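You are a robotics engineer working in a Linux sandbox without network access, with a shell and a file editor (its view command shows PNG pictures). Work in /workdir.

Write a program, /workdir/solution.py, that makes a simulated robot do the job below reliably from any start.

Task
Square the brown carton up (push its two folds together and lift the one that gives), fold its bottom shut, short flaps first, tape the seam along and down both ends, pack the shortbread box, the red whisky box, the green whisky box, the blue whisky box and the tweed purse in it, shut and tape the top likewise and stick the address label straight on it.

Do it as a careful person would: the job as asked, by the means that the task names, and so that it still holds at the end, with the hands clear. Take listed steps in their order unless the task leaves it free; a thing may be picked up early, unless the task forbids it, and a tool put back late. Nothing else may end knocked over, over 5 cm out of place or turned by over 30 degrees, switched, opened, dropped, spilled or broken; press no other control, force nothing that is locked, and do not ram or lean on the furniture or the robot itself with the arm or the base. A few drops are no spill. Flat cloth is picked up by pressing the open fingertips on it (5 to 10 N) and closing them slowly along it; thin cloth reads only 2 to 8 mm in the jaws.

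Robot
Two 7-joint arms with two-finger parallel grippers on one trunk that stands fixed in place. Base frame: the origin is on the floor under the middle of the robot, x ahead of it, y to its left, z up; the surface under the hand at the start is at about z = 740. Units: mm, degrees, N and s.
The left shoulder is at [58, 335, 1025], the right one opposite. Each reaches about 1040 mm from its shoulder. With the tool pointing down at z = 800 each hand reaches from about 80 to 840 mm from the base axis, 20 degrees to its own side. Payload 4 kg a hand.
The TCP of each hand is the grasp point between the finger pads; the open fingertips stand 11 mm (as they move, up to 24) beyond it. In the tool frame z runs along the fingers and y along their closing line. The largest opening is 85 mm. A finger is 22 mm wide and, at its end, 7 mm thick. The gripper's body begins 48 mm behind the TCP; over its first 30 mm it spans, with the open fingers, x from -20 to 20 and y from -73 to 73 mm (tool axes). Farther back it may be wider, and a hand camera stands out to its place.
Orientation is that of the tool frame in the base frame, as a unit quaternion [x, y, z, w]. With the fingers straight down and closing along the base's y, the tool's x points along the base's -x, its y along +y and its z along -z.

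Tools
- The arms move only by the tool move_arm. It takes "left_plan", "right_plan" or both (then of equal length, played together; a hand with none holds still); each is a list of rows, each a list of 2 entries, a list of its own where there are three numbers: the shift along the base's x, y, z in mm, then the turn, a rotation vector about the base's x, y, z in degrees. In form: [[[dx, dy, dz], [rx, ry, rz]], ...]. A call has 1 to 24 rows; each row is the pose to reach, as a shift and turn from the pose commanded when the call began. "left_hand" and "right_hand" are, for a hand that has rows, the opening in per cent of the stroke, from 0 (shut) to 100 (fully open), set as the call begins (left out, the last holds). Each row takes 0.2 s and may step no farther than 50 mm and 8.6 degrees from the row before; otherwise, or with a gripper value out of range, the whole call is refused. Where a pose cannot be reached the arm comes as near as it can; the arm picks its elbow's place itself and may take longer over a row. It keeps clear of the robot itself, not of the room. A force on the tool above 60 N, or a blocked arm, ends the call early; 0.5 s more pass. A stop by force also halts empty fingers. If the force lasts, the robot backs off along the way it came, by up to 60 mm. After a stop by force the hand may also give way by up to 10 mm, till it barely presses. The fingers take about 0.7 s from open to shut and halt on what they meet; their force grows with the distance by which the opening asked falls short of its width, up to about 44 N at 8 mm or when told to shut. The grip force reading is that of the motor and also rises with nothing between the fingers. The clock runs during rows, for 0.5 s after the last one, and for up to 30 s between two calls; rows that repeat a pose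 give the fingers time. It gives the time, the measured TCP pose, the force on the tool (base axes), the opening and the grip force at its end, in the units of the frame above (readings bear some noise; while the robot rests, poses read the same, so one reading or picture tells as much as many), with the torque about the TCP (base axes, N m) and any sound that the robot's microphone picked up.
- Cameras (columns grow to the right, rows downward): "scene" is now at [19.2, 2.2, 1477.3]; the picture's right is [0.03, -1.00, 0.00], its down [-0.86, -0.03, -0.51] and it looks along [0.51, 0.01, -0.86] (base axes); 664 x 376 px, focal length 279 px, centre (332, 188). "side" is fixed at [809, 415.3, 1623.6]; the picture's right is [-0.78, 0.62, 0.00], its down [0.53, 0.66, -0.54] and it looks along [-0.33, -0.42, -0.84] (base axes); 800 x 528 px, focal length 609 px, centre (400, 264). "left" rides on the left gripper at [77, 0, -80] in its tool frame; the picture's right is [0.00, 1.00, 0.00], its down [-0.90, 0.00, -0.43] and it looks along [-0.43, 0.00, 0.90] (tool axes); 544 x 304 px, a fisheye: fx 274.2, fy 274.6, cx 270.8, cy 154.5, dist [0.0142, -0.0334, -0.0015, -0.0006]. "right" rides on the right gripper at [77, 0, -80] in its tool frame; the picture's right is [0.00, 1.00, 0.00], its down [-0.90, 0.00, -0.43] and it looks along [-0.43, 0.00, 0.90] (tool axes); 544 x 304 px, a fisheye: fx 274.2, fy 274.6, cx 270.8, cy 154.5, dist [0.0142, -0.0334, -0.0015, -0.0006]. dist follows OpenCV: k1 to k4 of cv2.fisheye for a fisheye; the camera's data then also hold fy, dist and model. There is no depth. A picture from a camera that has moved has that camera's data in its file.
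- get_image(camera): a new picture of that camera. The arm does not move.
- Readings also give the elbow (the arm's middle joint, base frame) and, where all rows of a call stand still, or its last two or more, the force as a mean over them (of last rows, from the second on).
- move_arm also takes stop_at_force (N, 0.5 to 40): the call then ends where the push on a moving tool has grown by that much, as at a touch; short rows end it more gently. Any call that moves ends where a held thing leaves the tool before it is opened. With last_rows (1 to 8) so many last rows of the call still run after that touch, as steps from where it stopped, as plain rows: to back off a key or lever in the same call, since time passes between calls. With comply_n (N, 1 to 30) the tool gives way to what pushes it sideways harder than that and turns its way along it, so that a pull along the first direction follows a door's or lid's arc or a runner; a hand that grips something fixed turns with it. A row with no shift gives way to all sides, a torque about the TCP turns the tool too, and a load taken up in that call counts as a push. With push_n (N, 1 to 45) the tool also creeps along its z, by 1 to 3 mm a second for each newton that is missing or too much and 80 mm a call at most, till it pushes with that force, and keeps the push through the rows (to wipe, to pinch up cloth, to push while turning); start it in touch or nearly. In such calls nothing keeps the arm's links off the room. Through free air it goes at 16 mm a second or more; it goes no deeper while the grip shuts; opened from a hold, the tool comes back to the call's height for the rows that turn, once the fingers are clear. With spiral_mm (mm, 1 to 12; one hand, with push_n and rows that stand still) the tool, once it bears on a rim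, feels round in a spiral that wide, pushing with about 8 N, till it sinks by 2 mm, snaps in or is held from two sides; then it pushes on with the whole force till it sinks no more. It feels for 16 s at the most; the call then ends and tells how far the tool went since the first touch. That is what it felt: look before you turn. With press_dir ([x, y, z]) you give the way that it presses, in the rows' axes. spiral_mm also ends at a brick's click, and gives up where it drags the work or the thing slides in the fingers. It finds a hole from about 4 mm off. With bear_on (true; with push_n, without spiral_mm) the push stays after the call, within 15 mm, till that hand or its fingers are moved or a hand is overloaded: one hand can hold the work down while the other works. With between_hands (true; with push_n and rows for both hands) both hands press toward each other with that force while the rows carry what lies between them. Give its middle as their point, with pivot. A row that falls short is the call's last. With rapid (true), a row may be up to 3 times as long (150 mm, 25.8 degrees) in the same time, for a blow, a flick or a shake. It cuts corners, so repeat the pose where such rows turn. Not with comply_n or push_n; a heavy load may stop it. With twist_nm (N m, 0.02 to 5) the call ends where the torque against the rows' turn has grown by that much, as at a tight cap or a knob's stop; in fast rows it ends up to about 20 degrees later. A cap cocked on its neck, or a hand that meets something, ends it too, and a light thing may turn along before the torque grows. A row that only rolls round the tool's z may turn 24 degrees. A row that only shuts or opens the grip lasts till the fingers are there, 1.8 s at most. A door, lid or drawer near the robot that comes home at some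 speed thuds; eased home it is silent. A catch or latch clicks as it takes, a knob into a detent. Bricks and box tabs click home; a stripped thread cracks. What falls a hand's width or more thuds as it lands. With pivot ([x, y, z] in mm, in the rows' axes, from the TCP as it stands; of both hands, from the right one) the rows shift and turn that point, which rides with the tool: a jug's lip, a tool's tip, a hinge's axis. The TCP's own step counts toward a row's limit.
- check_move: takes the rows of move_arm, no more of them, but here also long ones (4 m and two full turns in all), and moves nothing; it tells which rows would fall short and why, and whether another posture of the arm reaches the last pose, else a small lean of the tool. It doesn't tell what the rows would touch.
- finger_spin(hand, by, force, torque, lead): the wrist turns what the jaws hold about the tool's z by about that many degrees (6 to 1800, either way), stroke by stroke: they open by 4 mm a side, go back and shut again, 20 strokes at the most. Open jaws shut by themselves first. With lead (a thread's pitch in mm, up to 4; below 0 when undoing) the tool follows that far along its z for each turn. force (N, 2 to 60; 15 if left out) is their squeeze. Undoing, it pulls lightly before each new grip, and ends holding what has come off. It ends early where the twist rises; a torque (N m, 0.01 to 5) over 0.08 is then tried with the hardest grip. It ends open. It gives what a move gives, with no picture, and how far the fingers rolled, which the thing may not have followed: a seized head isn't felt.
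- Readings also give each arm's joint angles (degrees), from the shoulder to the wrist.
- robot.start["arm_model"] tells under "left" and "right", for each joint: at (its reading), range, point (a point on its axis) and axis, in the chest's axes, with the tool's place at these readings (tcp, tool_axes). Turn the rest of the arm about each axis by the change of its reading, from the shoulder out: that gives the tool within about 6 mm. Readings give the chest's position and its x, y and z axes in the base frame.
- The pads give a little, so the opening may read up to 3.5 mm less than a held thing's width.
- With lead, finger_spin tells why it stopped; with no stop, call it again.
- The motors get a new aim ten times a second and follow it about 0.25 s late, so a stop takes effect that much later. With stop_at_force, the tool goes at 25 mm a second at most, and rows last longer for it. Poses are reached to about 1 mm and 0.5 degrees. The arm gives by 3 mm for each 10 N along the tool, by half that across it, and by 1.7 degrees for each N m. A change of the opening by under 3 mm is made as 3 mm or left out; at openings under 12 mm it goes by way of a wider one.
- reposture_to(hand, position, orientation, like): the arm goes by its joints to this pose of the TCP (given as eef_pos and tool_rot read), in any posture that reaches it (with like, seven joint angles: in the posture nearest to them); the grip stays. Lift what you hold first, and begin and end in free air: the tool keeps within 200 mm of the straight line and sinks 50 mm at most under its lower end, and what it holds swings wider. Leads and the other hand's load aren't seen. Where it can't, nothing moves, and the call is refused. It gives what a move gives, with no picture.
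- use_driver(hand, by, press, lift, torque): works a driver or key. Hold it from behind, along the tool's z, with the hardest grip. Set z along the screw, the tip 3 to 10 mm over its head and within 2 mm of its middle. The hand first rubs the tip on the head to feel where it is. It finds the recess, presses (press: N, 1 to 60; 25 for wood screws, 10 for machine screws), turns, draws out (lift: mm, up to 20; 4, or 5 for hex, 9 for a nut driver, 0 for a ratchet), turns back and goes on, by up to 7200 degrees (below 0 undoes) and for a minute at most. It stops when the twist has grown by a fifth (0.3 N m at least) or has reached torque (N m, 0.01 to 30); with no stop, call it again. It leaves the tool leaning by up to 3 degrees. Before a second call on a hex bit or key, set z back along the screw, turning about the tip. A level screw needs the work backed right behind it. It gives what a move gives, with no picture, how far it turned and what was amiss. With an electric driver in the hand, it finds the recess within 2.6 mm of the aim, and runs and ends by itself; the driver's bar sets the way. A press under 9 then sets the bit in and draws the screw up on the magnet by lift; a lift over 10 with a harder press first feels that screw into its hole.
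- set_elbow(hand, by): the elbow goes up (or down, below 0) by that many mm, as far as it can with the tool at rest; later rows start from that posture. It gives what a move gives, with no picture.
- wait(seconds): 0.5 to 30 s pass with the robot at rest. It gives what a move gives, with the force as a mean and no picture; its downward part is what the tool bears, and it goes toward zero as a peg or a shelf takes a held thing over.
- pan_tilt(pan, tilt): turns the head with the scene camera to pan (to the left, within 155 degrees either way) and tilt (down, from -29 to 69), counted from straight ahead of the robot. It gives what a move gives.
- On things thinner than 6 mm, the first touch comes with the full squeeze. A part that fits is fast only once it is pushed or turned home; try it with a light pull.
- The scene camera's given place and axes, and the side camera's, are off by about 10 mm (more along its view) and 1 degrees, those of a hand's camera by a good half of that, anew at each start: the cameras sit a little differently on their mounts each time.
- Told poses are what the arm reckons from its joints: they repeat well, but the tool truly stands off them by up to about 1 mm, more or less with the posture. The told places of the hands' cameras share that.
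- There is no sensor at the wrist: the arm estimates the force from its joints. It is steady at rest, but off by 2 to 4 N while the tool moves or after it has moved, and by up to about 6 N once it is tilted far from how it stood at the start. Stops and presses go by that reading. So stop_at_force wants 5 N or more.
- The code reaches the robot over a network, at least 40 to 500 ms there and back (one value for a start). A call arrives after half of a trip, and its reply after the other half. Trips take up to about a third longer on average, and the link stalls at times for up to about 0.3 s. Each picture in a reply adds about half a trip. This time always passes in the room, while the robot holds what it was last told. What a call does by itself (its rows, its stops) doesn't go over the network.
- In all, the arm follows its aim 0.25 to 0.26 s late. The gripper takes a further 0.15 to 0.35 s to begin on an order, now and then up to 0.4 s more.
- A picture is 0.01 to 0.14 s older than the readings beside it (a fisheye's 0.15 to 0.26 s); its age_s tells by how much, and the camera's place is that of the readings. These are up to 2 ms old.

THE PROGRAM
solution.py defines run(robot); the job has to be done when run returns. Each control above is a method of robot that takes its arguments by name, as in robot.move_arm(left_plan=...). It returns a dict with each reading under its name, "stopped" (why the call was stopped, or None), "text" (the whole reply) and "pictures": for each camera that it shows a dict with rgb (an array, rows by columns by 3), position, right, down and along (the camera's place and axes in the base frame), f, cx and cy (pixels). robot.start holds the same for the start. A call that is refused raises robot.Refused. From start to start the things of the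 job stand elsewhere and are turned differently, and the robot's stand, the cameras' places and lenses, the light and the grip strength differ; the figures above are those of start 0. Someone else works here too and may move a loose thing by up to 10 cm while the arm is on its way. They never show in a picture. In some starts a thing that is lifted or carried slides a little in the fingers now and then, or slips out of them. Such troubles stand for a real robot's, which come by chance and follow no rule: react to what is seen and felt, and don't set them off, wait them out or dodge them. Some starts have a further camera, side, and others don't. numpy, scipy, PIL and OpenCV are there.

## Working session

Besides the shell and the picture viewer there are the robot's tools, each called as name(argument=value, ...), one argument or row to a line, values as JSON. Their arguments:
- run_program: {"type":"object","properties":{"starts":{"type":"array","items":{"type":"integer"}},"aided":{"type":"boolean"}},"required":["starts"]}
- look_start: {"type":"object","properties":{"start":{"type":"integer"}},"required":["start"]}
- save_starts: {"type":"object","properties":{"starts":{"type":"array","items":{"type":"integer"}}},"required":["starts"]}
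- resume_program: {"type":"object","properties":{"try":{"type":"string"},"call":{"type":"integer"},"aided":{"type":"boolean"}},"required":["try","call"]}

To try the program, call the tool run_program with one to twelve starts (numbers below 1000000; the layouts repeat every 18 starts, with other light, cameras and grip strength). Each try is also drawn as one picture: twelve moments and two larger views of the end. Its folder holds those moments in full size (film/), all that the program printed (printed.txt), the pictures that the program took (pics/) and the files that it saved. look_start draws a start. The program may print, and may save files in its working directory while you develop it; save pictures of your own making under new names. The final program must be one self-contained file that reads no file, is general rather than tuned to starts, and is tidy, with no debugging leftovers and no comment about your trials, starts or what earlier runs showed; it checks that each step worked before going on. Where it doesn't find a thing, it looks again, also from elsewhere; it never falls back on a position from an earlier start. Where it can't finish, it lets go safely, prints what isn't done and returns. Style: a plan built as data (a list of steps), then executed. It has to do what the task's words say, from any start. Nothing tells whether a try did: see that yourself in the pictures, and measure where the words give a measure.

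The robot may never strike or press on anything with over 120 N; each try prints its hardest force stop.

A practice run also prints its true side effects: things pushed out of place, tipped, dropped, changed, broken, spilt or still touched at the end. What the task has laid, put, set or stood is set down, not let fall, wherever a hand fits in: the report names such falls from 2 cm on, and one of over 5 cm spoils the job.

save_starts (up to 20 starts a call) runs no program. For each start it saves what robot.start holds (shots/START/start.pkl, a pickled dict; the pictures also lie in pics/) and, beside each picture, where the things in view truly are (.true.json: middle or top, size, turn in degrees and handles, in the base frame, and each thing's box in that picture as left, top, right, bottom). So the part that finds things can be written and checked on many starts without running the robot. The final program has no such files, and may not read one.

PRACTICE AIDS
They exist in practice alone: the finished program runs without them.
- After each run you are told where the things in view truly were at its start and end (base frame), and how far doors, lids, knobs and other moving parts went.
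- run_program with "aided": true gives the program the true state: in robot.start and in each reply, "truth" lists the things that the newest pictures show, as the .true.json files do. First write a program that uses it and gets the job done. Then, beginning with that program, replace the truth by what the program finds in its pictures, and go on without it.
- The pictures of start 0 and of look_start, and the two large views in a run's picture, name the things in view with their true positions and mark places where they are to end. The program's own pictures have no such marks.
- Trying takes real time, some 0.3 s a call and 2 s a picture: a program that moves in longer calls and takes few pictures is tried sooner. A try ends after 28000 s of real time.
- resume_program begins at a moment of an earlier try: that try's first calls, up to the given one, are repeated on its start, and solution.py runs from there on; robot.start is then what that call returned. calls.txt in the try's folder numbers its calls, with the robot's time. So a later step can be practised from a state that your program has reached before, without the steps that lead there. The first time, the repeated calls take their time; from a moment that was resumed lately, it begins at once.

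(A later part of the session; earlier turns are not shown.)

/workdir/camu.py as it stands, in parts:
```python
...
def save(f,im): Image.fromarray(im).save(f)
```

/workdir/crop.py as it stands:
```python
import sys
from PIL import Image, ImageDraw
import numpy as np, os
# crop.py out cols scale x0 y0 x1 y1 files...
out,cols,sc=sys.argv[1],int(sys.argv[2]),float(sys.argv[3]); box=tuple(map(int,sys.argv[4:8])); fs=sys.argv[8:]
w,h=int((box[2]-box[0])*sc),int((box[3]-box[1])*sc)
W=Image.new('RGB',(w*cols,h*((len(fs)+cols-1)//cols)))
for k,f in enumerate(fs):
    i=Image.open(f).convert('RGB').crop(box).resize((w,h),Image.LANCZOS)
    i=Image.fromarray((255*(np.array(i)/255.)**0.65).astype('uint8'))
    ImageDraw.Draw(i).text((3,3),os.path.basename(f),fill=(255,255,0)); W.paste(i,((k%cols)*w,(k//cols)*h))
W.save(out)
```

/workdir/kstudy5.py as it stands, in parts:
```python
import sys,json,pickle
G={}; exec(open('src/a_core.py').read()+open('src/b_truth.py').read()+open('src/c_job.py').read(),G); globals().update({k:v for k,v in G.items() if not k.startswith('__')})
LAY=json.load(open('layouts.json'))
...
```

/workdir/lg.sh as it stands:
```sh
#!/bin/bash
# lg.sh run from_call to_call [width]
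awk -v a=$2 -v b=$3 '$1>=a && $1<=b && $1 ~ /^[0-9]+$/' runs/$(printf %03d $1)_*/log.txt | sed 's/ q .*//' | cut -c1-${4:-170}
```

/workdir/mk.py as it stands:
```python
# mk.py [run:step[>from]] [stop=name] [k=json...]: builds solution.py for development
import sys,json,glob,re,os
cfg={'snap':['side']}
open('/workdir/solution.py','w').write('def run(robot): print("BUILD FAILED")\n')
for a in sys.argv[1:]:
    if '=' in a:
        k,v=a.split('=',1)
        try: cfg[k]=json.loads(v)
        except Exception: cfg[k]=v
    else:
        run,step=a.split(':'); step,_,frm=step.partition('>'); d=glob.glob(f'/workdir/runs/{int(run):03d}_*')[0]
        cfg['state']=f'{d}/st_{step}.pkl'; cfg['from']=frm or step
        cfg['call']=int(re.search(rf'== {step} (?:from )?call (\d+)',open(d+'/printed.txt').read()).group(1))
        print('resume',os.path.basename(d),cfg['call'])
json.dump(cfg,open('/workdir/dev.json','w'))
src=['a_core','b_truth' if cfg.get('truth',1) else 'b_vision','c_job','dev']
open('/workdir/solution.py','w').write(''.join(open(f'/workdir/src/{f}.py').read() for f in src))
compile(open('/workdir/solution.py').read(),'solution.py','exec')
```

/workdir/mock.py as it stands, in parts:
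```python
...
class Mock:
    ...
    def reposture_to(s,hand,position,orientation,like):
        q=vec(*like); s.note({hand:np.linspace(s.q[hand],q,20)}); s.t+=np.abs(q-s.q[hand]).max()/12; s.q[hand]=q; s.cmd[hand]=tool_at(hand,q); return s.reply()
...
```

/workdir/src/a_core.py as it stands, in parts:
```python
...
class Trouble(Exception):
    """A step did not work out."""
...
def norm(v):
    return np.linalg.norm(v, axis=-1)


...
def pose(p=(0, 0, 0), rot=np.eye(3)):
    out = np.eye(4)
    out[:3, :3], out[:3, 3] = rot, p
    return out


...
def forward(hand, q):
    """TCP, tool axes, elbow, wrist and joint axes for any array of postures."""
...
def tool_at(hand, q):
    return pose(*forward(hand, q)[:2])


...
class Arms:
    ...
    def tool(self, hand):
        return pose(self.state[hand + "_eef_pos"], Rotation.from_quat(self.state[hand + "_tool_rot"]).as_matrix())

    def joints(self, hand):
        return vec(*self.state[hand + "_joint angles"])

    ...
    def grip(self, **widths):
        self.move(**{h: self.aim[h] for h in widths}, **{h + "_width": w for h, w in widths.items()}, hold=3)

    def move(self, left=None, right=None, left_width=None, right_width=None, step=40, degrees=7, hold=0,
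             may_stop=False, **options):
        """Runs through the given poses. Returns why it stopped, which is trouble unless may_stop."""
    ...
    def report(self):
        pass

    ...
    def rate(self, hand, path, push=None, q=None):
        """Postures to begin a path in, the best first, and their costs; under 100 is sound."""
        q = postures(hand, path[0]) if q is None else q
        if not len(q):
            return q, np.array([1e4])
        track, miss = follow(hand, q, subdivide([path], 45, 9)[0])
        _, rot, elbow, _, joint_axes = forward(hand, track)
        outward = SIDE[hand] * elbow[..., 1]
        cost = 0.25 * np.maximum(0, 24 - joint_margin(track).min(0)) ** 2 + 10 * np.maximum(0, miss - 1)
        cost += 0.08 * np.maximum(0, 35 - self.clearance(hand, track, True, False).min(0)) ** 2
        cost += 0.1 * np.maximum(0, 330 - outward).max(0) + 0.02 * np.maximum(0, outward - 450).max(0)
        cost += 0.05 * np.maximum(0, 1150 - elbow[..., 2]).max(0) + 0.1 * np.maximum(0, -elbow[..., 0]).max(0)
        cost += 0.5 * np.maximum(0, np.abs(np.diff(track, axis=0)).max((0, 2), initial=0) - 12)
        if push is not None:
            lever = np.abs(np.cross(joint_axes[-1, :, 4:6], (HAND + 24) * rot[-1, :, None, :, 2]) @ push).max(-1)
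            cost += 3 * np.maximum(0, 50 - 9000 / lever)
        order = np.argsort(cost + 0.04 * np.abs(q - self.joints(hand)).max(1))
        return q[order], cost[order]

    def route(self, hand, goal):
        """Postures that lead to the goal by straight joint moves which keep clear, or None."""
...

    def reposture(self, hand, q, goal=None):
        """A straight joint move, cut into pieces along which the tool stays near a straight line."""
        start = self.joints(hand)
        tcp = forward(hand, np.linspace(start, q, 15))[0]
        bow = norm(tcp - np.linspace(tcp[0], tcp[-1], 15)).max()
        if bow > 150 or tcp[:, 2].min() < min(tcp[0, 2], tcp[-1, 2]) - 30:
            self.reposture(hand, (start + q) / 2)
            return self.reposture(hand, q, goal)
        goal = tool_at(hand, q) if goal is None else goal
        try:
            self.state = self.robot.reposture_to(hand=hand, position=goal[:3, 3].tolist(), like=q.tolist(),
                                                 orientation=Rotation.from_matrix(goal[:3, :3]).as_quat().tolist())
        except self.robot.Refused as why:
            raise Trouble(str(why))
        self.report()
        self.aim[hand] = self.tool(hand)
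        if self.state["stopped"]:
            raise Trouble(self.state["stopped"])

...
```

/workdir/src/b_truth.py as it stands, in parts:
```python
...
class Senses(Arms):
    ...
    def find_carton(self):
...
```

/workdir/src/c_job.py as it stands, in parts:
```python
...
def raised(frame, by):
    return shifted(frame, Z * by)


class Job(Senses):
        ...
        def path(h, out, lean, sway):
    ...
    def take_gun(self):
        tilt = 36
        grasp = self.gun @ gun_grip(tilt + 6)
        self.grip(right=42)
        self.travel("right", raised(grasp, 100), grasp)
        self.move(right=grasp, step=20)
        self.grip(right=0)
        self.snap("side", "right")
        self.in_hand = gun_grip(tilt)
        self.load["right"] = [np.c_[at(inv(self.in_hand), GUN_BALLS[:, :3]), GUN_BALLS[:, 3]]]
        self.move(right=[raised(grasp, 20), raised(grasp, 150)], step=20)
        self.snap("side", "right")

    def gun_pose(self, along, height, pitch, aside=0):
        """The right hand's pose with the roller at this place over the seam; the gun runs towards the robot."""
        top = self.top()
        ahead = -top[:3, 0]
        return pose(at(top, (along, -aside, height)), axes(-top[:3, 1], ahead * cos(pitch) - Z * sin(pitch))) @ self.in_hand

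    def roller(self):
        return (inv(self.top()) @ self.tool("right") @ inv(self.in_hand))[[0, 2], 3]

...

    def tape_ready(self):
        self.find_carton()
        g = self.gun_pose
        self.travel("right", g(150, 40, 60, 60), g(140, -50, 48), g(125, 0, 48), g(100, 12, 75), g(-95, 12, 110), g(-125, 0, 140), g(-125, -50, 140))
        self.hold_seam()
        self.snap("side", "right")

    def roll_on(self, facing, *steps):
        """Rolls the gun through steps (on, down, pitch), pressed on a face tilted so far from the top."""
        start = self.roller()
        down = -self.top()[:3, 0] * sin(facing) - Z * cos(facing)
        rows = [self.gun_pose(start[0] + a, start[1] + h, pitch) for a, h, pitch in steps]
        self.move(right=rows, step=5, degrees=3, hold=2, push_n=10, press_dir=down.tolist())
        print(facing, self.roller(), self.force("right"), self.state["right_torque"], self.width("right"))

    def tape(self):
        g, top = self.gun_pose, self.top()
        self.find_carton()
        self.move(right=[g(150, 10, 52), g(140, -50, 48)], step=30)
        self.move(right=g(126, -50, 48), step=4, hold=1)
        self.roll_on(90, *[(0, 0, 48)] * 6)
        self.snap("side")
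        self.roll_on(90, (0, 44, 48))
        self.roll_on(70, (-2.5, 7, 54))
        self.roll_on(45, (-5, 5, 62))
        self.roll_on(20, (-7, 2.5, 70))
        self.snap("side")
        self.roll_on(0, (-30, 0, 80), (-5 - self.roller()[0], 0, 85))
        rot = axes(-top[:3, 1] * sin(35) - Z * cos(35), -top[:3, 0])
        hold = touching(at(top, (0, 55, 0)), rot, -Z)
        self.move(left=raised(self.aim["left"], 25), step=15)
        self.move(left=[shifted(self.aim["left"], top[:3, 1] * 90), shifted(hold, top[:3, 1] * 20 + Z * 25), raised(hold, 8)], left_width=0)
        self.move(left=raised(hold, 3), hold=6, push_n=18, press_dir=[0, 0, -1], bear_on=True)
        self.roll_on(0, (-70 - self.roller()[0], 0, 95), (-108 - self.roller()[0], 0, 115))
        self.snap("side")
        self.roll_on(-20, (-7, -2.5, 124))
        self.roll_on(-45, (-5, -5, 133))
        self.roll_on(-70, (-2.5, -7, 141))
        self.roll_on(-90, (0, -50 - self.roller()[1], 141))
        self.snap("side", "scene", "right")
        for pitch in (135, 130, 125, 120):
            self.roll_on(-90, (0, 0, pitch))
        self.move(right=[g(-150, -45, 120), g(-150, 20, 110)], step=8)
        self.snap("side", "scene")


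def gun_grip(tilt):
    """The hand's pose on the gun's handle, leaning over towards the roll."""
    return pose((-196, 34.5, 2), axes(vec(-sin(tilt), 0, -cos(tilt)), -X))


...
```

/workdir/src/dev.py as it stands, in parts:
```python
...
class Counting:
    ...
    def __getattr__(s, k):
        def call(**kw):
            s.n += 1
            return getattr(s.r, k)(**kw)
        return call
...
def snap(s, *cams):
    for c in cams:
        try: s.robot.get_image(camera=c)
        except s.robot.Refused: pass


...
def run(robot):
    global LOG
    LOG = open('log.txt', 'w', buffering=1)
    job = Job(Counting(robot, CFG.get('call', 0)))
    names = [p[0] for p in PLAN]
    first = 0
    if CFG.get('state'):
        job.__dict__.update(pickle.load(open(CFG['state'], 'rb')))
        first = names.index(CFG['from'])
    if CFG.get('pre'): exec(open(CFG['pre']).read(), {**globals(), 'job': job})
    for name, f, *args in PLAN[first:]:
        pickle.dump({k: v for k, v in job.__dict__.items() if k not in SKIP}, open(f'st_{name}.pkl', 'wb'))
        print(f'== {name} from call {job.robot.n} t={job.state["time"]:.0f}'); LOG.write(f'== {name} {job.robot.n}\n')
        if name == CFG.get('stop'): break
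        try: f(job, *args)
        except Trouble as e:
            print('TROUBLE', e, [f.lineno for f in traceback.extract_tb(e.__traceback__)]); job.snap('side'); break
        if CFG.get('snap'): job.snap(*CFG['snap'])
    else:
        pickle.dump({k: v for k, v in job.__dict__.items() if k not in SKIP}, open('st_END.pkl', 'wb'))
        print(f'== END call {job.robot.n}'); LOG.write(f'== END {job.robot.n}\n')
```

View /workdir/v/a.png

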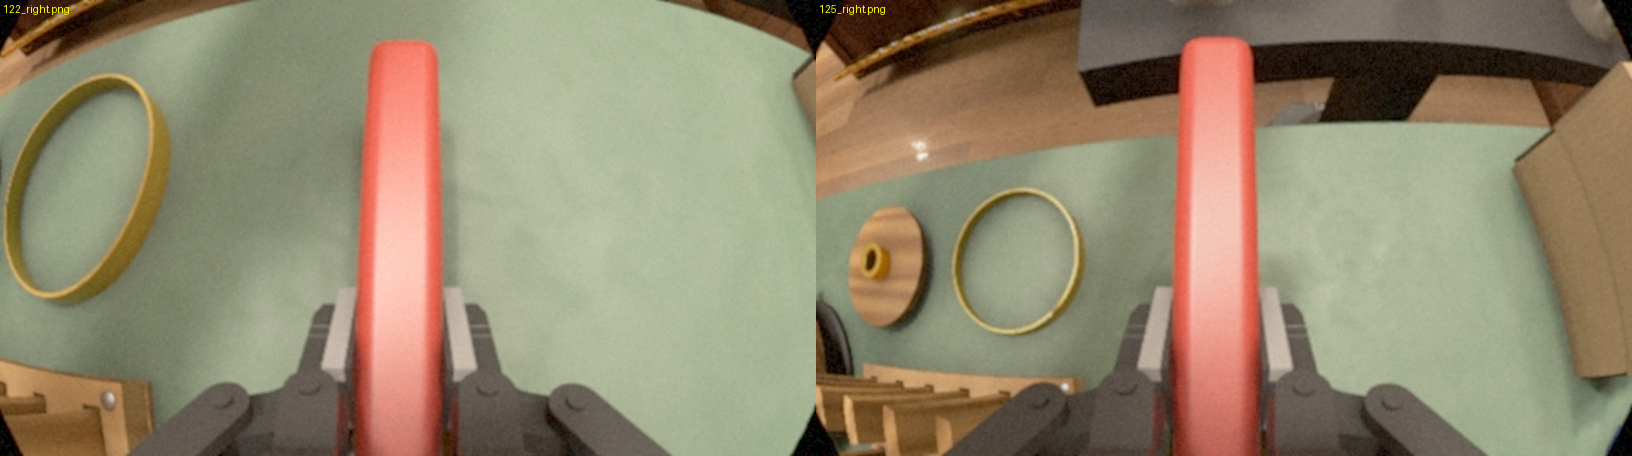

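```bash
cd /workdir && python - <<'E'
s=open('src/a_core.py').read()
s=s.replace("order = np.argsort(cost + 0.04 * np.abs(q - self.joints(hand)).max(1))","order = np.argsort(cost + 0.15 * np.abs(q - self.joints(hand)).max(1))")
a=s.index('    def reposture(self')
s=s[:a]+'''    def reposture(self, hand, q, goal=None, splits=2):
        """A straight joint move, cut into pieces along which the tool stays near a straight line."""
        start = self.joints(hand)
        tcp = forward(hand, np.linspace(start, q, 15))[0]
        bow = norm(tcp - np.linspace(tcp[0], tcp[-1], 15)).max()
        if bow < 150 and tcp[:, 2].min() > min(tcp[0, 2], tcp[-1, 2]) - 30:
            end = tool_at(hand, q) if goal is None else goal
            try:
                self.state = self.robot.reposture_to(hand=hand, position=end[:3, 3].tolist(), like=q.tolist(),
                                                     orientation=Rotation.from_matrix(end[:3, :3]).as_quat().tolist())
            except self.robot.Refused:
                splits -= 1
            else:
                self.report()
                self.aim[hand] = self.tool(hand)
                if self.state["stopped"]:
                    raise Trouble(self.state["stopped"])
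                return True
        return splits >= 0 and self.reposture(hand, start + 0.45 * (q - start), None, splits) \\
            and self.reposture(hand, q, goal, splits)

    def travel(self, hand, *path, push=None, then=None):
        """Goes to the first pose of a path, in a posture from which the rest of it can be followed."""
        q, cost = self.rate(hand, list(path), push)
        if then is not None and len(q):
            cost = cost + 0.4 * np.abs(q - then).max(1)
            q, cost = q[np.argsort(cost)], np.sort(cost)
        for goal in list(q[cost < min(cost[0] + 40, 500)][:3]) * 2 if len(q) else ():
            legs = self.route(hand, goal)
            if legs and all(self.reposture(hand, via) for via in legs[:-1]) and self.reposture(hand, goal, path[0]):
                return
        raise Trouble(f"the {hand} arm finds no way")
'''
open('src/a_core.py','w').write(s)
s=open('src/c_job.py').read()
s=s.replace('''        grasp = self.gun @ gun_grip(tilt + 6)
        self.grip(right=42)
        self.travel("right", raised(grasp, 100), grasp)''','''        self.in_hand = gun_grip(tilt)
        grasp = self.gun @ gun_grip(tilt + 2)
        self.grip(right=42)
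        self.travel("right", raised(grasp, 100), grasp, then=self.rate("right", self.tape_path())[0][0])''')
s=s.replace('''        self.in_hand = gun_grip(tilt)
        self.load''','''        self.load''')
s=s.replace('''    def tape_ready(self):
        self.find_carton()
        g = self.gun_pose
        self.travel("right", g(150, 40, 60, 60), g(140, -50, 48), g(125, 0, 48), g(100, 12, 75), g(-95, 12, 110), g(-125, 0, 140), g(-125, -50, 140))
''','''    def tape_path(self):
        return [self.gun_pose(*p) for p in ((150, 10, 60, 100), (140, -50, 48), (125, 0, 48), (100, 12, 75), (-95, 12, 110), (-125, 0, 140), (-125, -50, 140))]

    def tape_ready(self):
        self.find_carton()
        self.travel("right", *self.tape_path())
''')
s=s.replace("return pose((-196, 34.5, 2)","return pose((-196, 34.5, 4)")
s=s.replace("self.move(right=[g(150, 10, 52), g(140, -50, 48)], step=30)","self.move(right=[g(150, -20, 52, 30), g(140, -50, 48)], step=30)")
open('src/c_job.py','w').write(s)
E
python mk.py; python mock.py -v +gun1 +ready1 +tape1 0 | tail -1 | cut -c1-900; sed -n '/== gun1/,/== tape1/p' /tmp/mock/log.txt | sed 's/F0,0,0//g' | cut -c1-140; python mk.py 36:gun1 gun=1
```

```text
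0 t=357 cpu=5  gun1{arms=98 Jr=15 roomr=-46 tabr=50} ready1{arms=94 Jr=15 roomr=-27 tabr=124 Jl=26 rooml=145 tabl=225} tape1{arms=-20 Jr=9 roomr=19 tabr=56 Jl=22 rooml=137 tabl=193}
== gun1
80 l400,78,1044  w0 r425,-62,1044  w42   q -23,61,-121,102,-122,-91,-12 -33,44,-91,96,23,64,-136
  rate right 92
  rate right 29
81 l400,78,1044  w0 r384,-339,903  w42   q -23,61,-121,102,-122,-91,-12 -40,15,-56,129,34,41,-81
82 l400,78,1044  w0 r484,-339,850  w42   q -23,61,-121,102,-122,-91,-12 8,39,45,117,111,-63,14
83 l400,78,1044  w0 r430,-369,873  w42   q -23,61,-121,102,-122,-91,-12 16,55,45,79,155,-97,24
84 l400,78,1044  w0 r430,-369,773  w42   q -23,61,-121,102,-122,-91,-12 14,65,42,81,150,-87,25
85 l400,78,1044  w0 r430,-369,773  w0   q -23,61,-121,102,-122,-91,-12 14,65,42,81,150,-87,25
88 l400,78,1044  w0 r430,-369,923  w0   q -23,61,-121,102,-122,-91,-12 16,51,46,77,157,-102,23
== ready1
  rate right 92
91 l400,78,1044  w0 r590,-61,1091  w0   q -23,61,-121,102,-122,-91,-12 -4,44,1,90,94,-89,-11
92 l400,78,1044  w0 r704,-45,1081  w0   q -23,61,-121,102,-122,-91,-12 -10,73,-25,70,80,-91,-71
  rate left 7
  rate left 10
  rate left 14
93 l400,78,1044  w70 r704,-45,1081  w0   q -23,61,-121,102,-122,-91,-12 -10,73,-25,70,80,-91,-71
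  rate left 7
94 l454,109,1025  w70 r704,-45,1081  w0   q -21,42,-96,98,-126,-83,-58 -10,73,-25,70,80,-91,-71
95 l335,-4,1017  w70 r704,-45,1081  w0   q 15,26,-67,97,-140,-76,-101 -10,73,-25,70,80,-91,-71
96 l335,-4,938  w70 r704,-45,1081  w0   q 19,32,-62,106,-132,-66,-110 -10,73,-25,70,80,-91,-71
97 l335,-4,938  w70 r704,-45,1081  w0   q 19,32,-62,106,-132,-66,-110 -10,73,-25,70,80,-91,-71
== tape1
resume 036_start0 81
```

resume_program(
  try="036_start0",
  call=81,
  aided=true,
)

```text
start 0: the program ran to its end; ended at 343 s after 43 calls; force stops 0; side effects: parcel back bottom is still touched; parcel front bottom is still touched; tape gun is still touched; picture: runs/038_start0/film.png
truly, at the start (base frame, mm): brown carton middle [483.0, -17.0, 742.0], turned -86.0 degrees; shortbread box middle [566.0, 215.0, 758.0], turned -105.0 degrees; brown carton inside top [439.0, -21.0, 818.0], turned -86.0 degrees; whisky box middle [333.0, 197.0, 758.0], turned 94.0 degrees; whisky box middle [403.0, 183.0, 758.0], turned -85.0 degrees; whisky box middle [678.0, 57.0, 758.0], turned -149.0 degrees; tweed purse middle [722.0, 212.0, 752.0], turned 54.0 degrees; address label middle [710.0, -386.0, 815.0], turned -101.0 degrees; brown carton back bottom flap middle [406.0, -173.0, 751.0], turned to 0.0 degrees (shut 90.0, open 0.0); brown carton back wall middle [495.0, -167.0, 751.0], turned to 178.0 degrees (shut 90.0, open 0.0); blue connector middle [495.0, 341.0, 748.0], turned 176.0 degrees; red connector middle [445.0, 344.0, 748.0], turned 176.0 degrees; white connector middle [395.0, 347.0, 748.0], turned 176.0 degrees; brown carton back top flap middle [583.0, -160.0, 751.0], turned to 0.0 degrees (shut 90.0, open 0.0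); yellow connector middle [348.0, 350.0, 748.0], turned 176.0 degrees; red tape gun middle [486.0, -361.0, 769.0], turned -9.0 degrees
truly, at the end (base frame, mm): brown carton middle [271.0, 71.0, 866.0], turned -134.0 degrees; shortbread box middle [566.0, 215.0, 758.0], turned -105.0 degrees; brown carton inside top [326.0, 18.0, 911.0], turned -134.0 degrees; whisky box middle [320.0, 202.0, 758.0], turned 82.0 degrees; whisky box middle [379.0, 223.0, 758.0], turned -96.0 degrees; whisky box middle [678.0, 57.0, 758.0], turned -149.0 degrees; tweed purse middle [722.0, 212.0, 752.0], turned 54.0 degrees; address label middle [710.0, -386.0, 815.0], turned -101.0 degrees; brown carton back bottom flap middle [359.0, -5.0, 927.0], turned to 75.7 degrees (shut 90.0, open 0.0); brown carton front bottom flap middle [298.0, 45.0, 926.0], turned to 77.1 degrees (shut 90.0, open 0.0); brown carton right bottom flap middle [277.0, -32.0, 913.0], turned to 90.0 degrees (shut 90.0, open 0.0); brown carton left bottom flap middle [380.0, 72.0, 914.0], turned to 89.3 degrees (shut 90.0, open 0.0); red tape gun middle [456.0, 73.0, 1023.0], turned 108.0 degrees; brown carton back wall middle [386.0, -31.0, 866.0], turned to 87.8 degrees (shut 90.0, open 0.0); brown carton right wall middle [252.0, -61.0, 866.0], turned to 92.2 degrees (shut 90.0, open 0.0); brown carton left wall middle [405.0, 101.0, 866.0], turned to 92.2 degrees (shut 90.0, open 0.0)
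truly, parts that move: brown carton back bottom flap turns from 90 (shut) to 0 (open) degrees: 0 at the start, 0 to 90.3 on the way, 75.7 at the end; brown carton back wall turns from 90 (shut) to 0 (open) degrees: 178 at the start, 87.6 to 178 on the way, 87.8 at the end; brown carton back top flap turns from 90 (shut) to 0 (open) degrees: 0 at the start, -0.1 to 0 on the way, -0.1 at the end; brown carton front bottom flap turns from 90 (shut) to 0 (open) degrees: 51.9 at the start, 51.9 to 90.3 on the way, 77.1 at the end; brown carton right bottom flap turns from 90 (shut) to 0 (open) degrees: 90 at the start, 90 to 90 on the way, 90 at the end; brown carton left bottom flap turns from 90 (shut) to 0 (open) degrees: 87.8 at the start, 87.8 to 90 on the way, 89.3 at the end; brown carton right wall turns from 90 (shut) to 0 (open) degrees: 91 at the start, 90.9 to 92.4 on the way, 92.2 at the end; brown carton left wall turns from 90 (shut) to 0 (open) degrees: 91 at the start, 91 to 92.2 on the way, 92.2 at the end
== gun1 from call 81 t=258
== ready1 from call 94 t=283
carton off [ 2.3 12.1] 1.0
== tape1 from call 111 t=317
carton off [ 0. -1.] 0.0
90 [124.6 -50.9] [ 9.  -1.6 -1.4] [-0.35, -1.26, 0.49] 22.0
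116 ['heard: rip, rip']
90 [121.6  -9.8] [11.  -2.8 -3.4] [-0.17, -1.77, 0.46] 22.0
70 [120.5  -0.6] [10.2 -2.8 -3.3] [-0.31, -1.63, 0.59] 22.4
45 [117.1   3.1] [12.5 -0.7 -3.1] [-0.09, -2.12, 0.55] 22.8
20 [109.7  -2.5] [14.2 -1.1  0. ] [-0.31, -2.26, 0.68] 24.0
121 ['heard: rip']
0 [-15.5 -29.5] [ 9.1 -0.6 -0.6] [-0.13, -1.57, -0.12] 34.4
TROUBLE the left hand fell short [844, 736, 296]
```

```bash
cd /workdir && ./lg.sh 38 107 125 250 | sed 's/[BFLR]w-*[0-9]* //g'; ls runs/038_start0/pics/*.png; python crop.py v/a.png 3 2.4 250 90 530 350 $(ls runs/038_start0/pics/*side.png | tail -3)
```

```text
107 l335,10,942 F2,1,9 w70 r699,-54,1081 F4,-1,-2 w22 Bb82 C[404,95,866]y-174t90 Fb82 G[686,-51,1025]y-175t91 Lb89 Rb90 
108 l335,11,936 F1,3,16 w71 r699,-54,1081 F4,-1,-2 w22 Bb90 C[404,95,866]y-174t90 Fb90 G[686,-51,1025]y-175t91 Lb90 Rb90 
112 l335,10,935 F1,3,17 w72 r708,46,993 F3,-3,-2 w22 Bb90 C[404,94,866]y-174t90 Fb90 G[684,49,940]y-175t91 Lb90 Rb90 
113 l335,10,935 F0,3,17 w72 r693,44,992 F3,-3,-2 w22 Bb90 C[404,94,866]y-174t90 Fb90 G[669,47,939]y-175t91 Lb90 Rb90 
114 l334,10,936 F-2,3,17 w72 r690,43,994 F9,-2,-1 w22 Bb90 C[403,94,867]y-174t90 Fb90 G[667,46,941]y-176t91 Lb90 Rb90 
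116 l332,9,935 F-5,4,19 w72 r688,43,1034 F11,-3,-3 w22 Bb90 C[402,93,868]y-174t90 Fb90 G[665,46,980]y-175t91 Lb90 Rb90 ['heard: rip, rip']
117 l332,9,935 F-5,3,19 w72 r675,43,1056 F10,-3,-3 w22 Bb90 C[402,93,868]y-174t90 Fb90 G[657,46,1001]y-175t90 Lb90 Rb90 
118 l331,9,936 F-6,3,19 w72 r649,40,1080 F12,-1,-3 w23 Bb90 C[401,93,869]y-174t90 Fb90 G[641,44,1023]y-176t91 Lb90 Rb90 
119 l331,9,936 F-5,3,19 w72 r619,36,1090 F14,-1,0 w24 Bb90 C[401,93,869]y-174t90 Fb90 G[621,42,1031]y-180t91 Lb90 Rb90 
121 l331,8,935 F-4,3,18 w72 r508,25,1061 F16,-1,0 w34 Bb90 C[396,95,866]y-172t90 Fb90 G[542,36,1009]y31t101 Lb90 Rb90 ['heard: rip']
122 l333,9,928 F-4,1,14 w75 r457,22,1079 F9,-1,-1 w34 Bb90 C[345,109,866]y-156t90 Fb90 G[492,57,1029]y61t121 Lb90 Rb90 
123 l334,11,946 F0,0,3 w72 r454,22,1078 F3,-1,-2 w22 Bb76 C[271,71,866]y-134t90 Fb77 G[456,73,1023]y108t129 Lb89 Rb90 
runs/038_start0/pics/112_side.png
runs/038_start0/pics/121_side.png
runs/038_start0/pics/122_right.png
runs/038_start0/pics/124_side.png
runs/038_start0/pics/125_right.png
runs/038_start0/pics/126_side.png
runs/038_start0/pics/143_side.png
runs/038_start0/pics/144_right.png
runs/038_start0/pics/145_side.png
runs/038_start0/pics/149_side.png
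runs/038_start0/pics/155_side.png
runs/038_start0/pics/159_side.png
```

View /workdir/v/a.png

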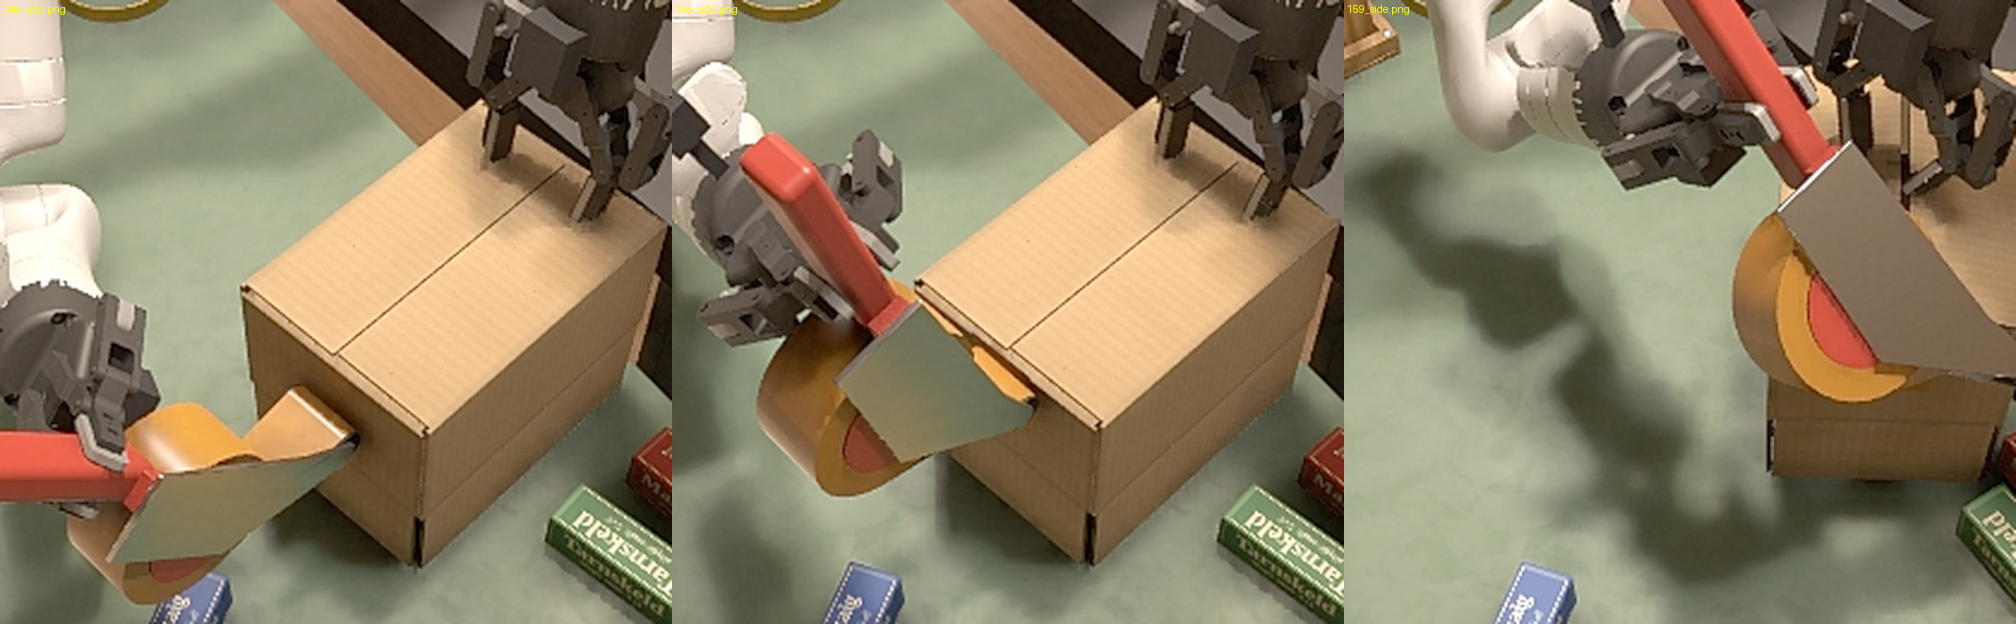

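```bash
cd /workdir && python - <<'E'
s=open('src/c_job.py').read()
s=s.replace('''        self.roll_on(90, *[(0, 0, 48)] * 6)
        self.snap("side")
        self.roll_on(90, (0, 44, 48))
        self.roll_on(70, (-2.5, 7, 54))
        self.roll_on(45, (-5, 5, 62))
        self.roll_on(20, (-7, 2.5, 70))
        self.snap("side")
''','''        self.roll_on(90, *[(0, 0, 48)] * 6)
        self.roll_on(90, (0, 48, 48))
        along = self.roller()[0]
        self.move(right=[g(along, 14, 48), g(along - 2, 24, 52), g(116, 22, 66), g(108, 18, 75)], step=4, degrees=3)
        self.snap("side")
        self.roll_on(0, *[(0, 0, 75)] * 6)
''')
s=s.replace('''        self.roll_on(-20, (-7, -2.5, 124))
        self.roll_on(-45, (-5, -5, 133))
        self.roll_on(-70, (-2.5, -7, 141))
''','''        height = self.roller()[1]
        self.move(right=[g(-131, height, 112), g(-133, height - 4, 128), g(-131, -6, 141), g(-127, -8, 141)], step=4, degrees=3)
        self.snap("side")
        self.roll_on(-90, *[(0, 0, 141)] * 6)
''').replace("(-108 - self.roller()[0], 0, 115))","(-108 - self.roller()[0], 0, 108))")
open('src/c_job.py','w').write(s)
E
python mk.py 38:tape1 gun=1
```

```text
resume 038_start0 111
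```

resume_program(
  try="038_start0",
  call=111,
  aided=true,
)

```text
start 0: the program ran to its end; ended at 322 s after 2 calls; force stops 0; side effects: parcel back bottom is still touched; parcel front bottom is still touched; tape gun is still touched; picture: runs/039_start0/film.png
truly, at the start (base frame, mm): brown carton middle [483.0, -17.0, 742.0], turned -86.0 degrees; shortbread box middle [566.0, 215.0, 758.0], turned -105.0 degrees; brown carton inside top [439.0, -21.0, 818.0], turned -86.0 degrees; whisky box middle [333.0, 197.0, 758.0], turned 94.0 degrees; whisky box middle [403.0, 183.0, 758.0], turned -85.0 degrees; whisky box middle [678.0, 57.0, 758.0], turned -149.0 degrees; tweed purse middle [722.0, 212.0, 752.0], turned 54.0 degrees; address label middle [710.0, -386.0, 815.0], turned -101.0 degrees; brown carton back bottom flap middle [406.0, -173.0, 751.0], turned to 0.0 degrees (shut 90.0, open 0.0); brown carton back wall middle [495.0, -167.0, 751.0], turned to 178.0 degrees (shut 90.0, open 0.0); blue connector middle [495.0, 341.0, 748.0], turned 176.0 degrees; red connector middle [445.0, 344.0, 748.0], turned 176.0 degrees; white connector middle [395.0, 347.0, 748.0], turned 176.0 degrees; brown carton back top flap middle [583.0, -160.0, 751.0], turned to 0.0 degrees (shut 90.0, open 0.0); yellow connector middle [348.0, 350.0, 748.0], turned 176.0 degrees; red tape gun middle [486.0, -361.0, 769.0], turned -9.0 degrees
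truly, at the end (base frame, mm): brown carton middle [404.0, 94.0, 866.0], turned -174.0 degrees; shortbread box middle [566.0, 215.0, 758.0], turned -105.0 degrees; brown carton inside top [412.0, 17.0, 911.0], turned -174.0 degrees; whisky box middle [333.0, 197.0, 758.0], turned 94.0 degrees; whisky box middle [404.0, 194.0, 758.0], turned -81.0 degrees; whisky box middle [678.0, 57.0, 758.0], turned -149.0 degrees; tweed purse middle [722.0, 212.0, 752.0], turned 54.0 degrees; address label middle [710.0, -386.0, 815.0], turned -101.0 degrees; brown carton right bottom flap middle [340.0, 10.0, 913.0], turned to 90.0 degrees (shut 90.0, open 0.0); brown carton right wall middle [303.0, 5.0, 866.0], turned to 90.9 degrees (shut 90.0, open 0.0); red tape gun middle [667.0, 146.0, 857.0], turned -175.0 degrees; brown carton front bottom flap middle [408.0, 56.0, 917.0], turned to 90.3 degrees (shut 90.0, open 0.0); brown carton back bottom flap middle [419.0, -21.0, 917.0], turned to 90.3 degrees (shut 90.0, open 0.0); brown carton back wall middle [424.0, -59.0, 866.0], turned to 89.1 degrees (shut 90.0, open 0.0); brown carton left bottom flap middle [487.0, 25.0, 913.0], turned to 90.0 degrees (shut 90.0, open 0.0); brown carton right top flap middle [303.0, 5.0, 782.0], turned to -0.0 degrees (shut 90.0, open 0.0)
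truly, parts that move: brown carton back bottom flap turns from 90 (shut) to 0 (open) degrees: 0 at the start, 0 to 90.3 on the way, 90.3 at the end; brown carton back wall turns from 90 (shut) to 0 (open) degrees: 178 at the start, 89 to 178 on the way, 89.1 at the end; brown carton back top flap turns from 90 (shut) to 0 (open) degrees: 0 at the start, -0.1 to 0 on the way, -0.1 at the end; brown carton front bottom flap turns from 90 (shut) to 0 (open) degrees: 51.9 at the start, 51.9 to 90.3 on the way, 90.3 at the end; brown carton right bottom flap turns from 90 (shut) to 0 (open) degrees: 90 at the start, 90 to 90 on the way, 90 at the end; brown carton left bottom flap turns from 90 (shut) to 0 (open) degrees: 87.8 at the start, 87.8 to 90 on the way, 90 at the end; brown carton right wall turns from 90 (shut) to 0 (open) degrees: 91 at the start, 90.9 to 91 on the way, 90.9 at the end; brown carton left wall turns from 90 (shut) to 0 (open) degrees: 91 at the start, 91 to 91 on the way, 91 at the end
== tape1 from call 111 t=321
carton off [ 0. -2.] 0.0
TROUBLE the right hand fell short [844, 724, 296]
```

```bash
cd /workdir && python - <<'E'
s=open('mk.py').read()
s=s.replace("""        print('resume'""","""        m=re.search(rf'== {step} (?:from )?call \\d+ t=([\\d.]+)',open(d+'/printed.txt').read())
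        if m:
            C=[l.split() for l in open(d+'/calls.txt') if l[0].isdigit()]
            cfg['call']=int(min(C,key=lambda c:(abs(float(c[1])-float(m.group(1))),abs(int(c[0])-cfg['call'])))[0])
        print('resume'""")
open('mk.py','w').write(s)
s=open('src/dev.py').read()
s=s.replace('t={job.state["time"]:.0f}','t={job.state["time"]:.1f}').replace("print(f'== END call {job.robot.n}')","print(f'== END call {job.robot.n} t={job.state[\"time\"]:.1f}')")
s=s.replace("""            s.n += 1
            return getattr(s.r, k)(**kw)""","""            r = getattr(s.r, k)(**kw)
            s.n += 1
            return r""")
open('src/dev.py','w').write(s)
E
python mk.py 38:tape1 gun=1; sed -n 107,112p runs/038_start0/calls.txt
```

```text
resume 038_start0 106
107 317.3 s get_image
108 317.4 s get_image
109 317.6 s get_image
110 319.2 s move_arm
111 321.0 s move_arm
112 323.2 s move_arm
```

resume_program(
  try="038_start0",
  call=106,
  aided=true,
)

```text
start 0: the program ran to its end; ended at 385 s after 33 calls; force stops 0; side effects: parcel front bottom is still touched; tape gun is still touched; picture: runs/040_start0/film.png
truly, at the start (base frame, mm): brown carton middle [483.0, -17.0, 742.0], turned -86.0 degrees; shortbread box middle [566.0, 215.0, 758.0], turned -105.0 degrees; brown carton inside top [439.0, -21.0, 818.0], turned -86.0 degrees; whisky box middle [333.0, 197.0, 758.0], turned 94.0 degrees; whisky box middle [403.0, 183.0, 758.0], turned -85.0 degrees; whisky box middle [678.0, 57.0, 758.0], turned -149.0 degrees; tweed purse middle [722.0, 212.0, 752.0], turned 54.0 degrees; address label middle [710.0, -386.0, 815.0], turned -101.0 degrees; brown carton back bottom flap middle [406.0, -173.0, 751.0], turned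 to 0.0 degrees (shut 90.0, open 0.0); brown carton back wall middle [495.0, -167.0, 751.0], turned to 178.0 degrees (shut 90.0, open 0.0); blue connector middle [495.0, 341.0, 748.0], turned 176.0 degrees; red connector middle [445.0, 344.0, 748.0], turned 176.0 degrees; white connector middle [395.0, 347.0, 748.0], turned 176.0 degrees; brown carton back top flap middle [583.0, -160.0, 751.0], turned to 0.0 degrees (shut 90.0, open 0.0); yellow connector middle [348.0, 350.0, 748.0], turned 176.0 degrees; red tape gun middle [486.0, -361.0, 769.0], turned -9.0 degrees
truly, at the end (base frame, mm): brown carton middle [407.0, 92.0, 866.0], turned -173.0 degrees; shortbread box middle [566.0, 215.0, 758.0], turned -105.0 degrees; brown carton inside top [416.0, 16.0, 911.0], turned -173.0 degrees; whisky box middle [333.0, 197.0, 758.0], turned 94.0 degrees; whisky box middle [404.0, 194.0, 758.0], turned -81.0 degrees; whisky box middle [678.0, 57.0, 758.0], turned -149.0 degrees; tweed purse middle [722.0, 212.0, 752.0], turned 54.0 degrees; address label middle [710.0, -386.0, 815.0], turned -101.0 degrees; brown carton front bottom flap middle [411.0, 54.0, 917.0], turned to 90.3 degrees (shut 90.0, open 0.0); red tape gun middle [268.0, 2.0, 1087.0], turned 7.0 degrees; brown carton right bottom flap middle [344.0, 8.0, 913.0], turned to 90.1 degrees (shut 90.0, open 0.0); brown carton left bottom flap middle [491.0, 24.0, 913.0], turned to 90.0 degrees (shut 90.0, open 0.0); brown carton back bottom flap middle [423.0, -22.0, 917.0], turned to 90.3 degrees (shut 90.0, open 0.0); brown carton right wall middle [306.0, 2.0, 866.0], turned to 90.9 degrees (shut 90.0, open 0.0); brown carton left wall middle [528.0, 29.0, 866.0], turned to 90.9 degrees (shut 90.0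, open 0.0); brown carton front top flap middle [407.0, 92.0, 778.0], turned to -0.4 degrees (shut 90.0, open 0.0)
truly, parts that move: brown carton back bottom flap turns from 90 (shut) to 0 (open) degrees: 0 at the start, 0 to 90.3 on the way, 90.3 at the end; brown carton back wall turns from 90 (shut) to 0 (open) degrees: 178 at the start, 89 to 178 on the way, 89.1 at the end; brown carton back top flap turns from 90 (shut) to 0 (open) degrees: 0 at the start, -0.1 to 0 on the way, -0.1 at the end; brown carton front bottom flap turns from 90 (shut) to 0 (open) degrees: 51.9 at the start, 51.9 to 90.3 on the way, 90.3 at the end; brown carton right bottom flap turns from 90 (shut) to 0 (open) degrees: 90 at the start, 90 to 90.1 on the way, 90.1 at the end; brown carton left bottom flap turns from 90 (shut) to 0 (open) degrees: 87.8 at the start, 87.8 to 90 on the way, 90 at the end; brown carton right wall turns from 90 (shut) to 0 (open) degrees: 91 at the start, 90.8 to 91 on the way, 90.9 at the end; brown carton left wall turns from 90 (shut) to 0 (open) degrees: 91 at the start, 90.8 to 91 on the way, 90.9 at the end
== tape1 from call 106 t=316.7
carton off [ 0. -2.] 0.0
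108 ['heard: rip']
90 [125.1 -49.9] [ 8.9 -2.4 -0.9] [-0.34, -1.12, 0.4] 22.0
110 ['heard: rip']
90 [121.3  -3.9] [11.5 -2.2 -2.4] [-0.1, -1.68, 0.54] 22.4
111 ['heard: rip']
0 [106.6  12.7] [ 3.8 -1.8  5.9] [-0.45, -0.07, 0.46] 22.0
115 ['heard: rip, rip, rip']
116 ['heard: rip']
0 [-5.4 11.5] [ 3.3 -1.4  5. ] [-0.27, -0.08, 0.29] 22.0
117 ['stopped in row 2 (left hand): the held thing left the tool']
121 ['heard: rip, rip, rip, rip']
122 ['heard: rip']
0 [-105.9   11.6] [ 3.8 -3.5  7.2] [-0.22, -0.83, 0.2] 22.0
127 ['heard: rip']
-90 [-121.5  -12. ] [-6.5 -2.4 -2.2] [-0.53, 0.83, -0.09] 22.4
128 ['heard: rip']
-90 [-112.9  -50.5] [-7.6 -2.5  0.7] [-0.83, 1.16, 0.25] 23.6
-90 [-111.1  -50.4] [-6.1 -3.2 -1.9] [-0.63, 0.91, -0.02] 23.6
133 ['heard: snap']
-90 [-112.9  -50.4] [-7.3 -5.2 -1.4] [-0.81, 0.78, -0.61] 23.6
-90 [-115.   -49.6] [-7.3 -2.4 -0.3] [-0.7, 0.93, -0.32] 23.6
-90 [-118.7  -47.5] [-6.6 -4.8  2.7] [-0.74, 0.76, -0.06] 23.2
== END call 139 t=384.6
```

```bash
cd /workdir && ./lg.sh 40 121 139 250 | sed 's/[BFLR][bw]-*[0-9]* //g'; ls runs/040_start0/pics/*.png | cut -d/ -f4 | xargs; python crop.py v/a.png 2 2.6 270 90 550 350 $(ls runs/040_start0/pics/*side.png | tail -3 | head -2); python crop.py v/b.png 2 4.5 240 170 402 320 $(ls runs/040_start0/pics/*scene.png); python - <<'E'
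from PIL import Image
a=Image.open('/workdir/v/a.png');b=Image.open('/workdir/v/b.png')
W=Image.new('RGB',(1460,1350));W.paste(a,(0,0));W.paste(b,(0,676));W.save('/workdir/v/a.png')
E
```

```text
121 l405,86,939 F0,0,17 w0 r340,6,1130 F4,-1,5 w22 C[404,92,866]y-174t90 G[364,13,1077]y8t90 ['heard: rip, rip, rip, rip']
122 l405,86,939 F0,1,18 w0 r276,0,1127 F4,-4,7 w22 C[404,92,866]y-174t90 G[310,8,1081]y7t90 ['heard: rip']
124 l405,86,939 F0,1,18 w0 r188,-9,1100 F3,-1,-1 w22 C[404,92,866]y-174t90 G[235,0,1067]y6t90 
125 l405,86,939 F0,1,18 w0 r156,-13,1060 F1,-1,-1 w22 C[404,92,866]y-174t90 G[209,-3,1039]y6t90 
127 l406,87,939 F0,1,17 w0 r167,-12,1061 F-6,-2,-2 w22 C[405,92,866]y-174t90 G[219,-2,1037]y6t90 ['heard: rip']
128 l408,86,939 F3,1,18 w0 r172,-12,1020 F-8,-2,1 w24 C[407,92,866]y-173t90 G[223,0,995]y8t90 ['heard: rip']
132 l408,87,939 F3,1,18 w0 r187,-10,1030 F-6,-3,-2 w24 C[407,92,866]y-173t90 G[235,1,1001]y7t89 
133 l408,87,939 F3,2,18 w0 r200,-9,1040 F-7,-5,-1 w24 C[407,92,866]y-173t90 G[246,2,1006]y7t90 ['heard: snap']
134 l408,87,939 F3,2,18 w0 r213,-7,1049 F-7,-2,0 w24 C[407,92,866]y-173t90 G[256,3,1011]y8t90 
135 l408,87,939 F3,2,18 w0 r227,-5,1058 F-7,-5,3 w23 C[407,92,866]y-173t90 G[266,5,1017]y8t90 
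136 l408,87,939 F3,2,18 w0 r233,-6,1132 F2,-2,-2 w22 C[407,92,866]y-173t90 G[268,2,1087]y7t91 
149_side.png 160_side.png 164_side.png 167_side.png 168_scene.png 169_right.png 175_side.png 176_scene.png 177_side.png
```

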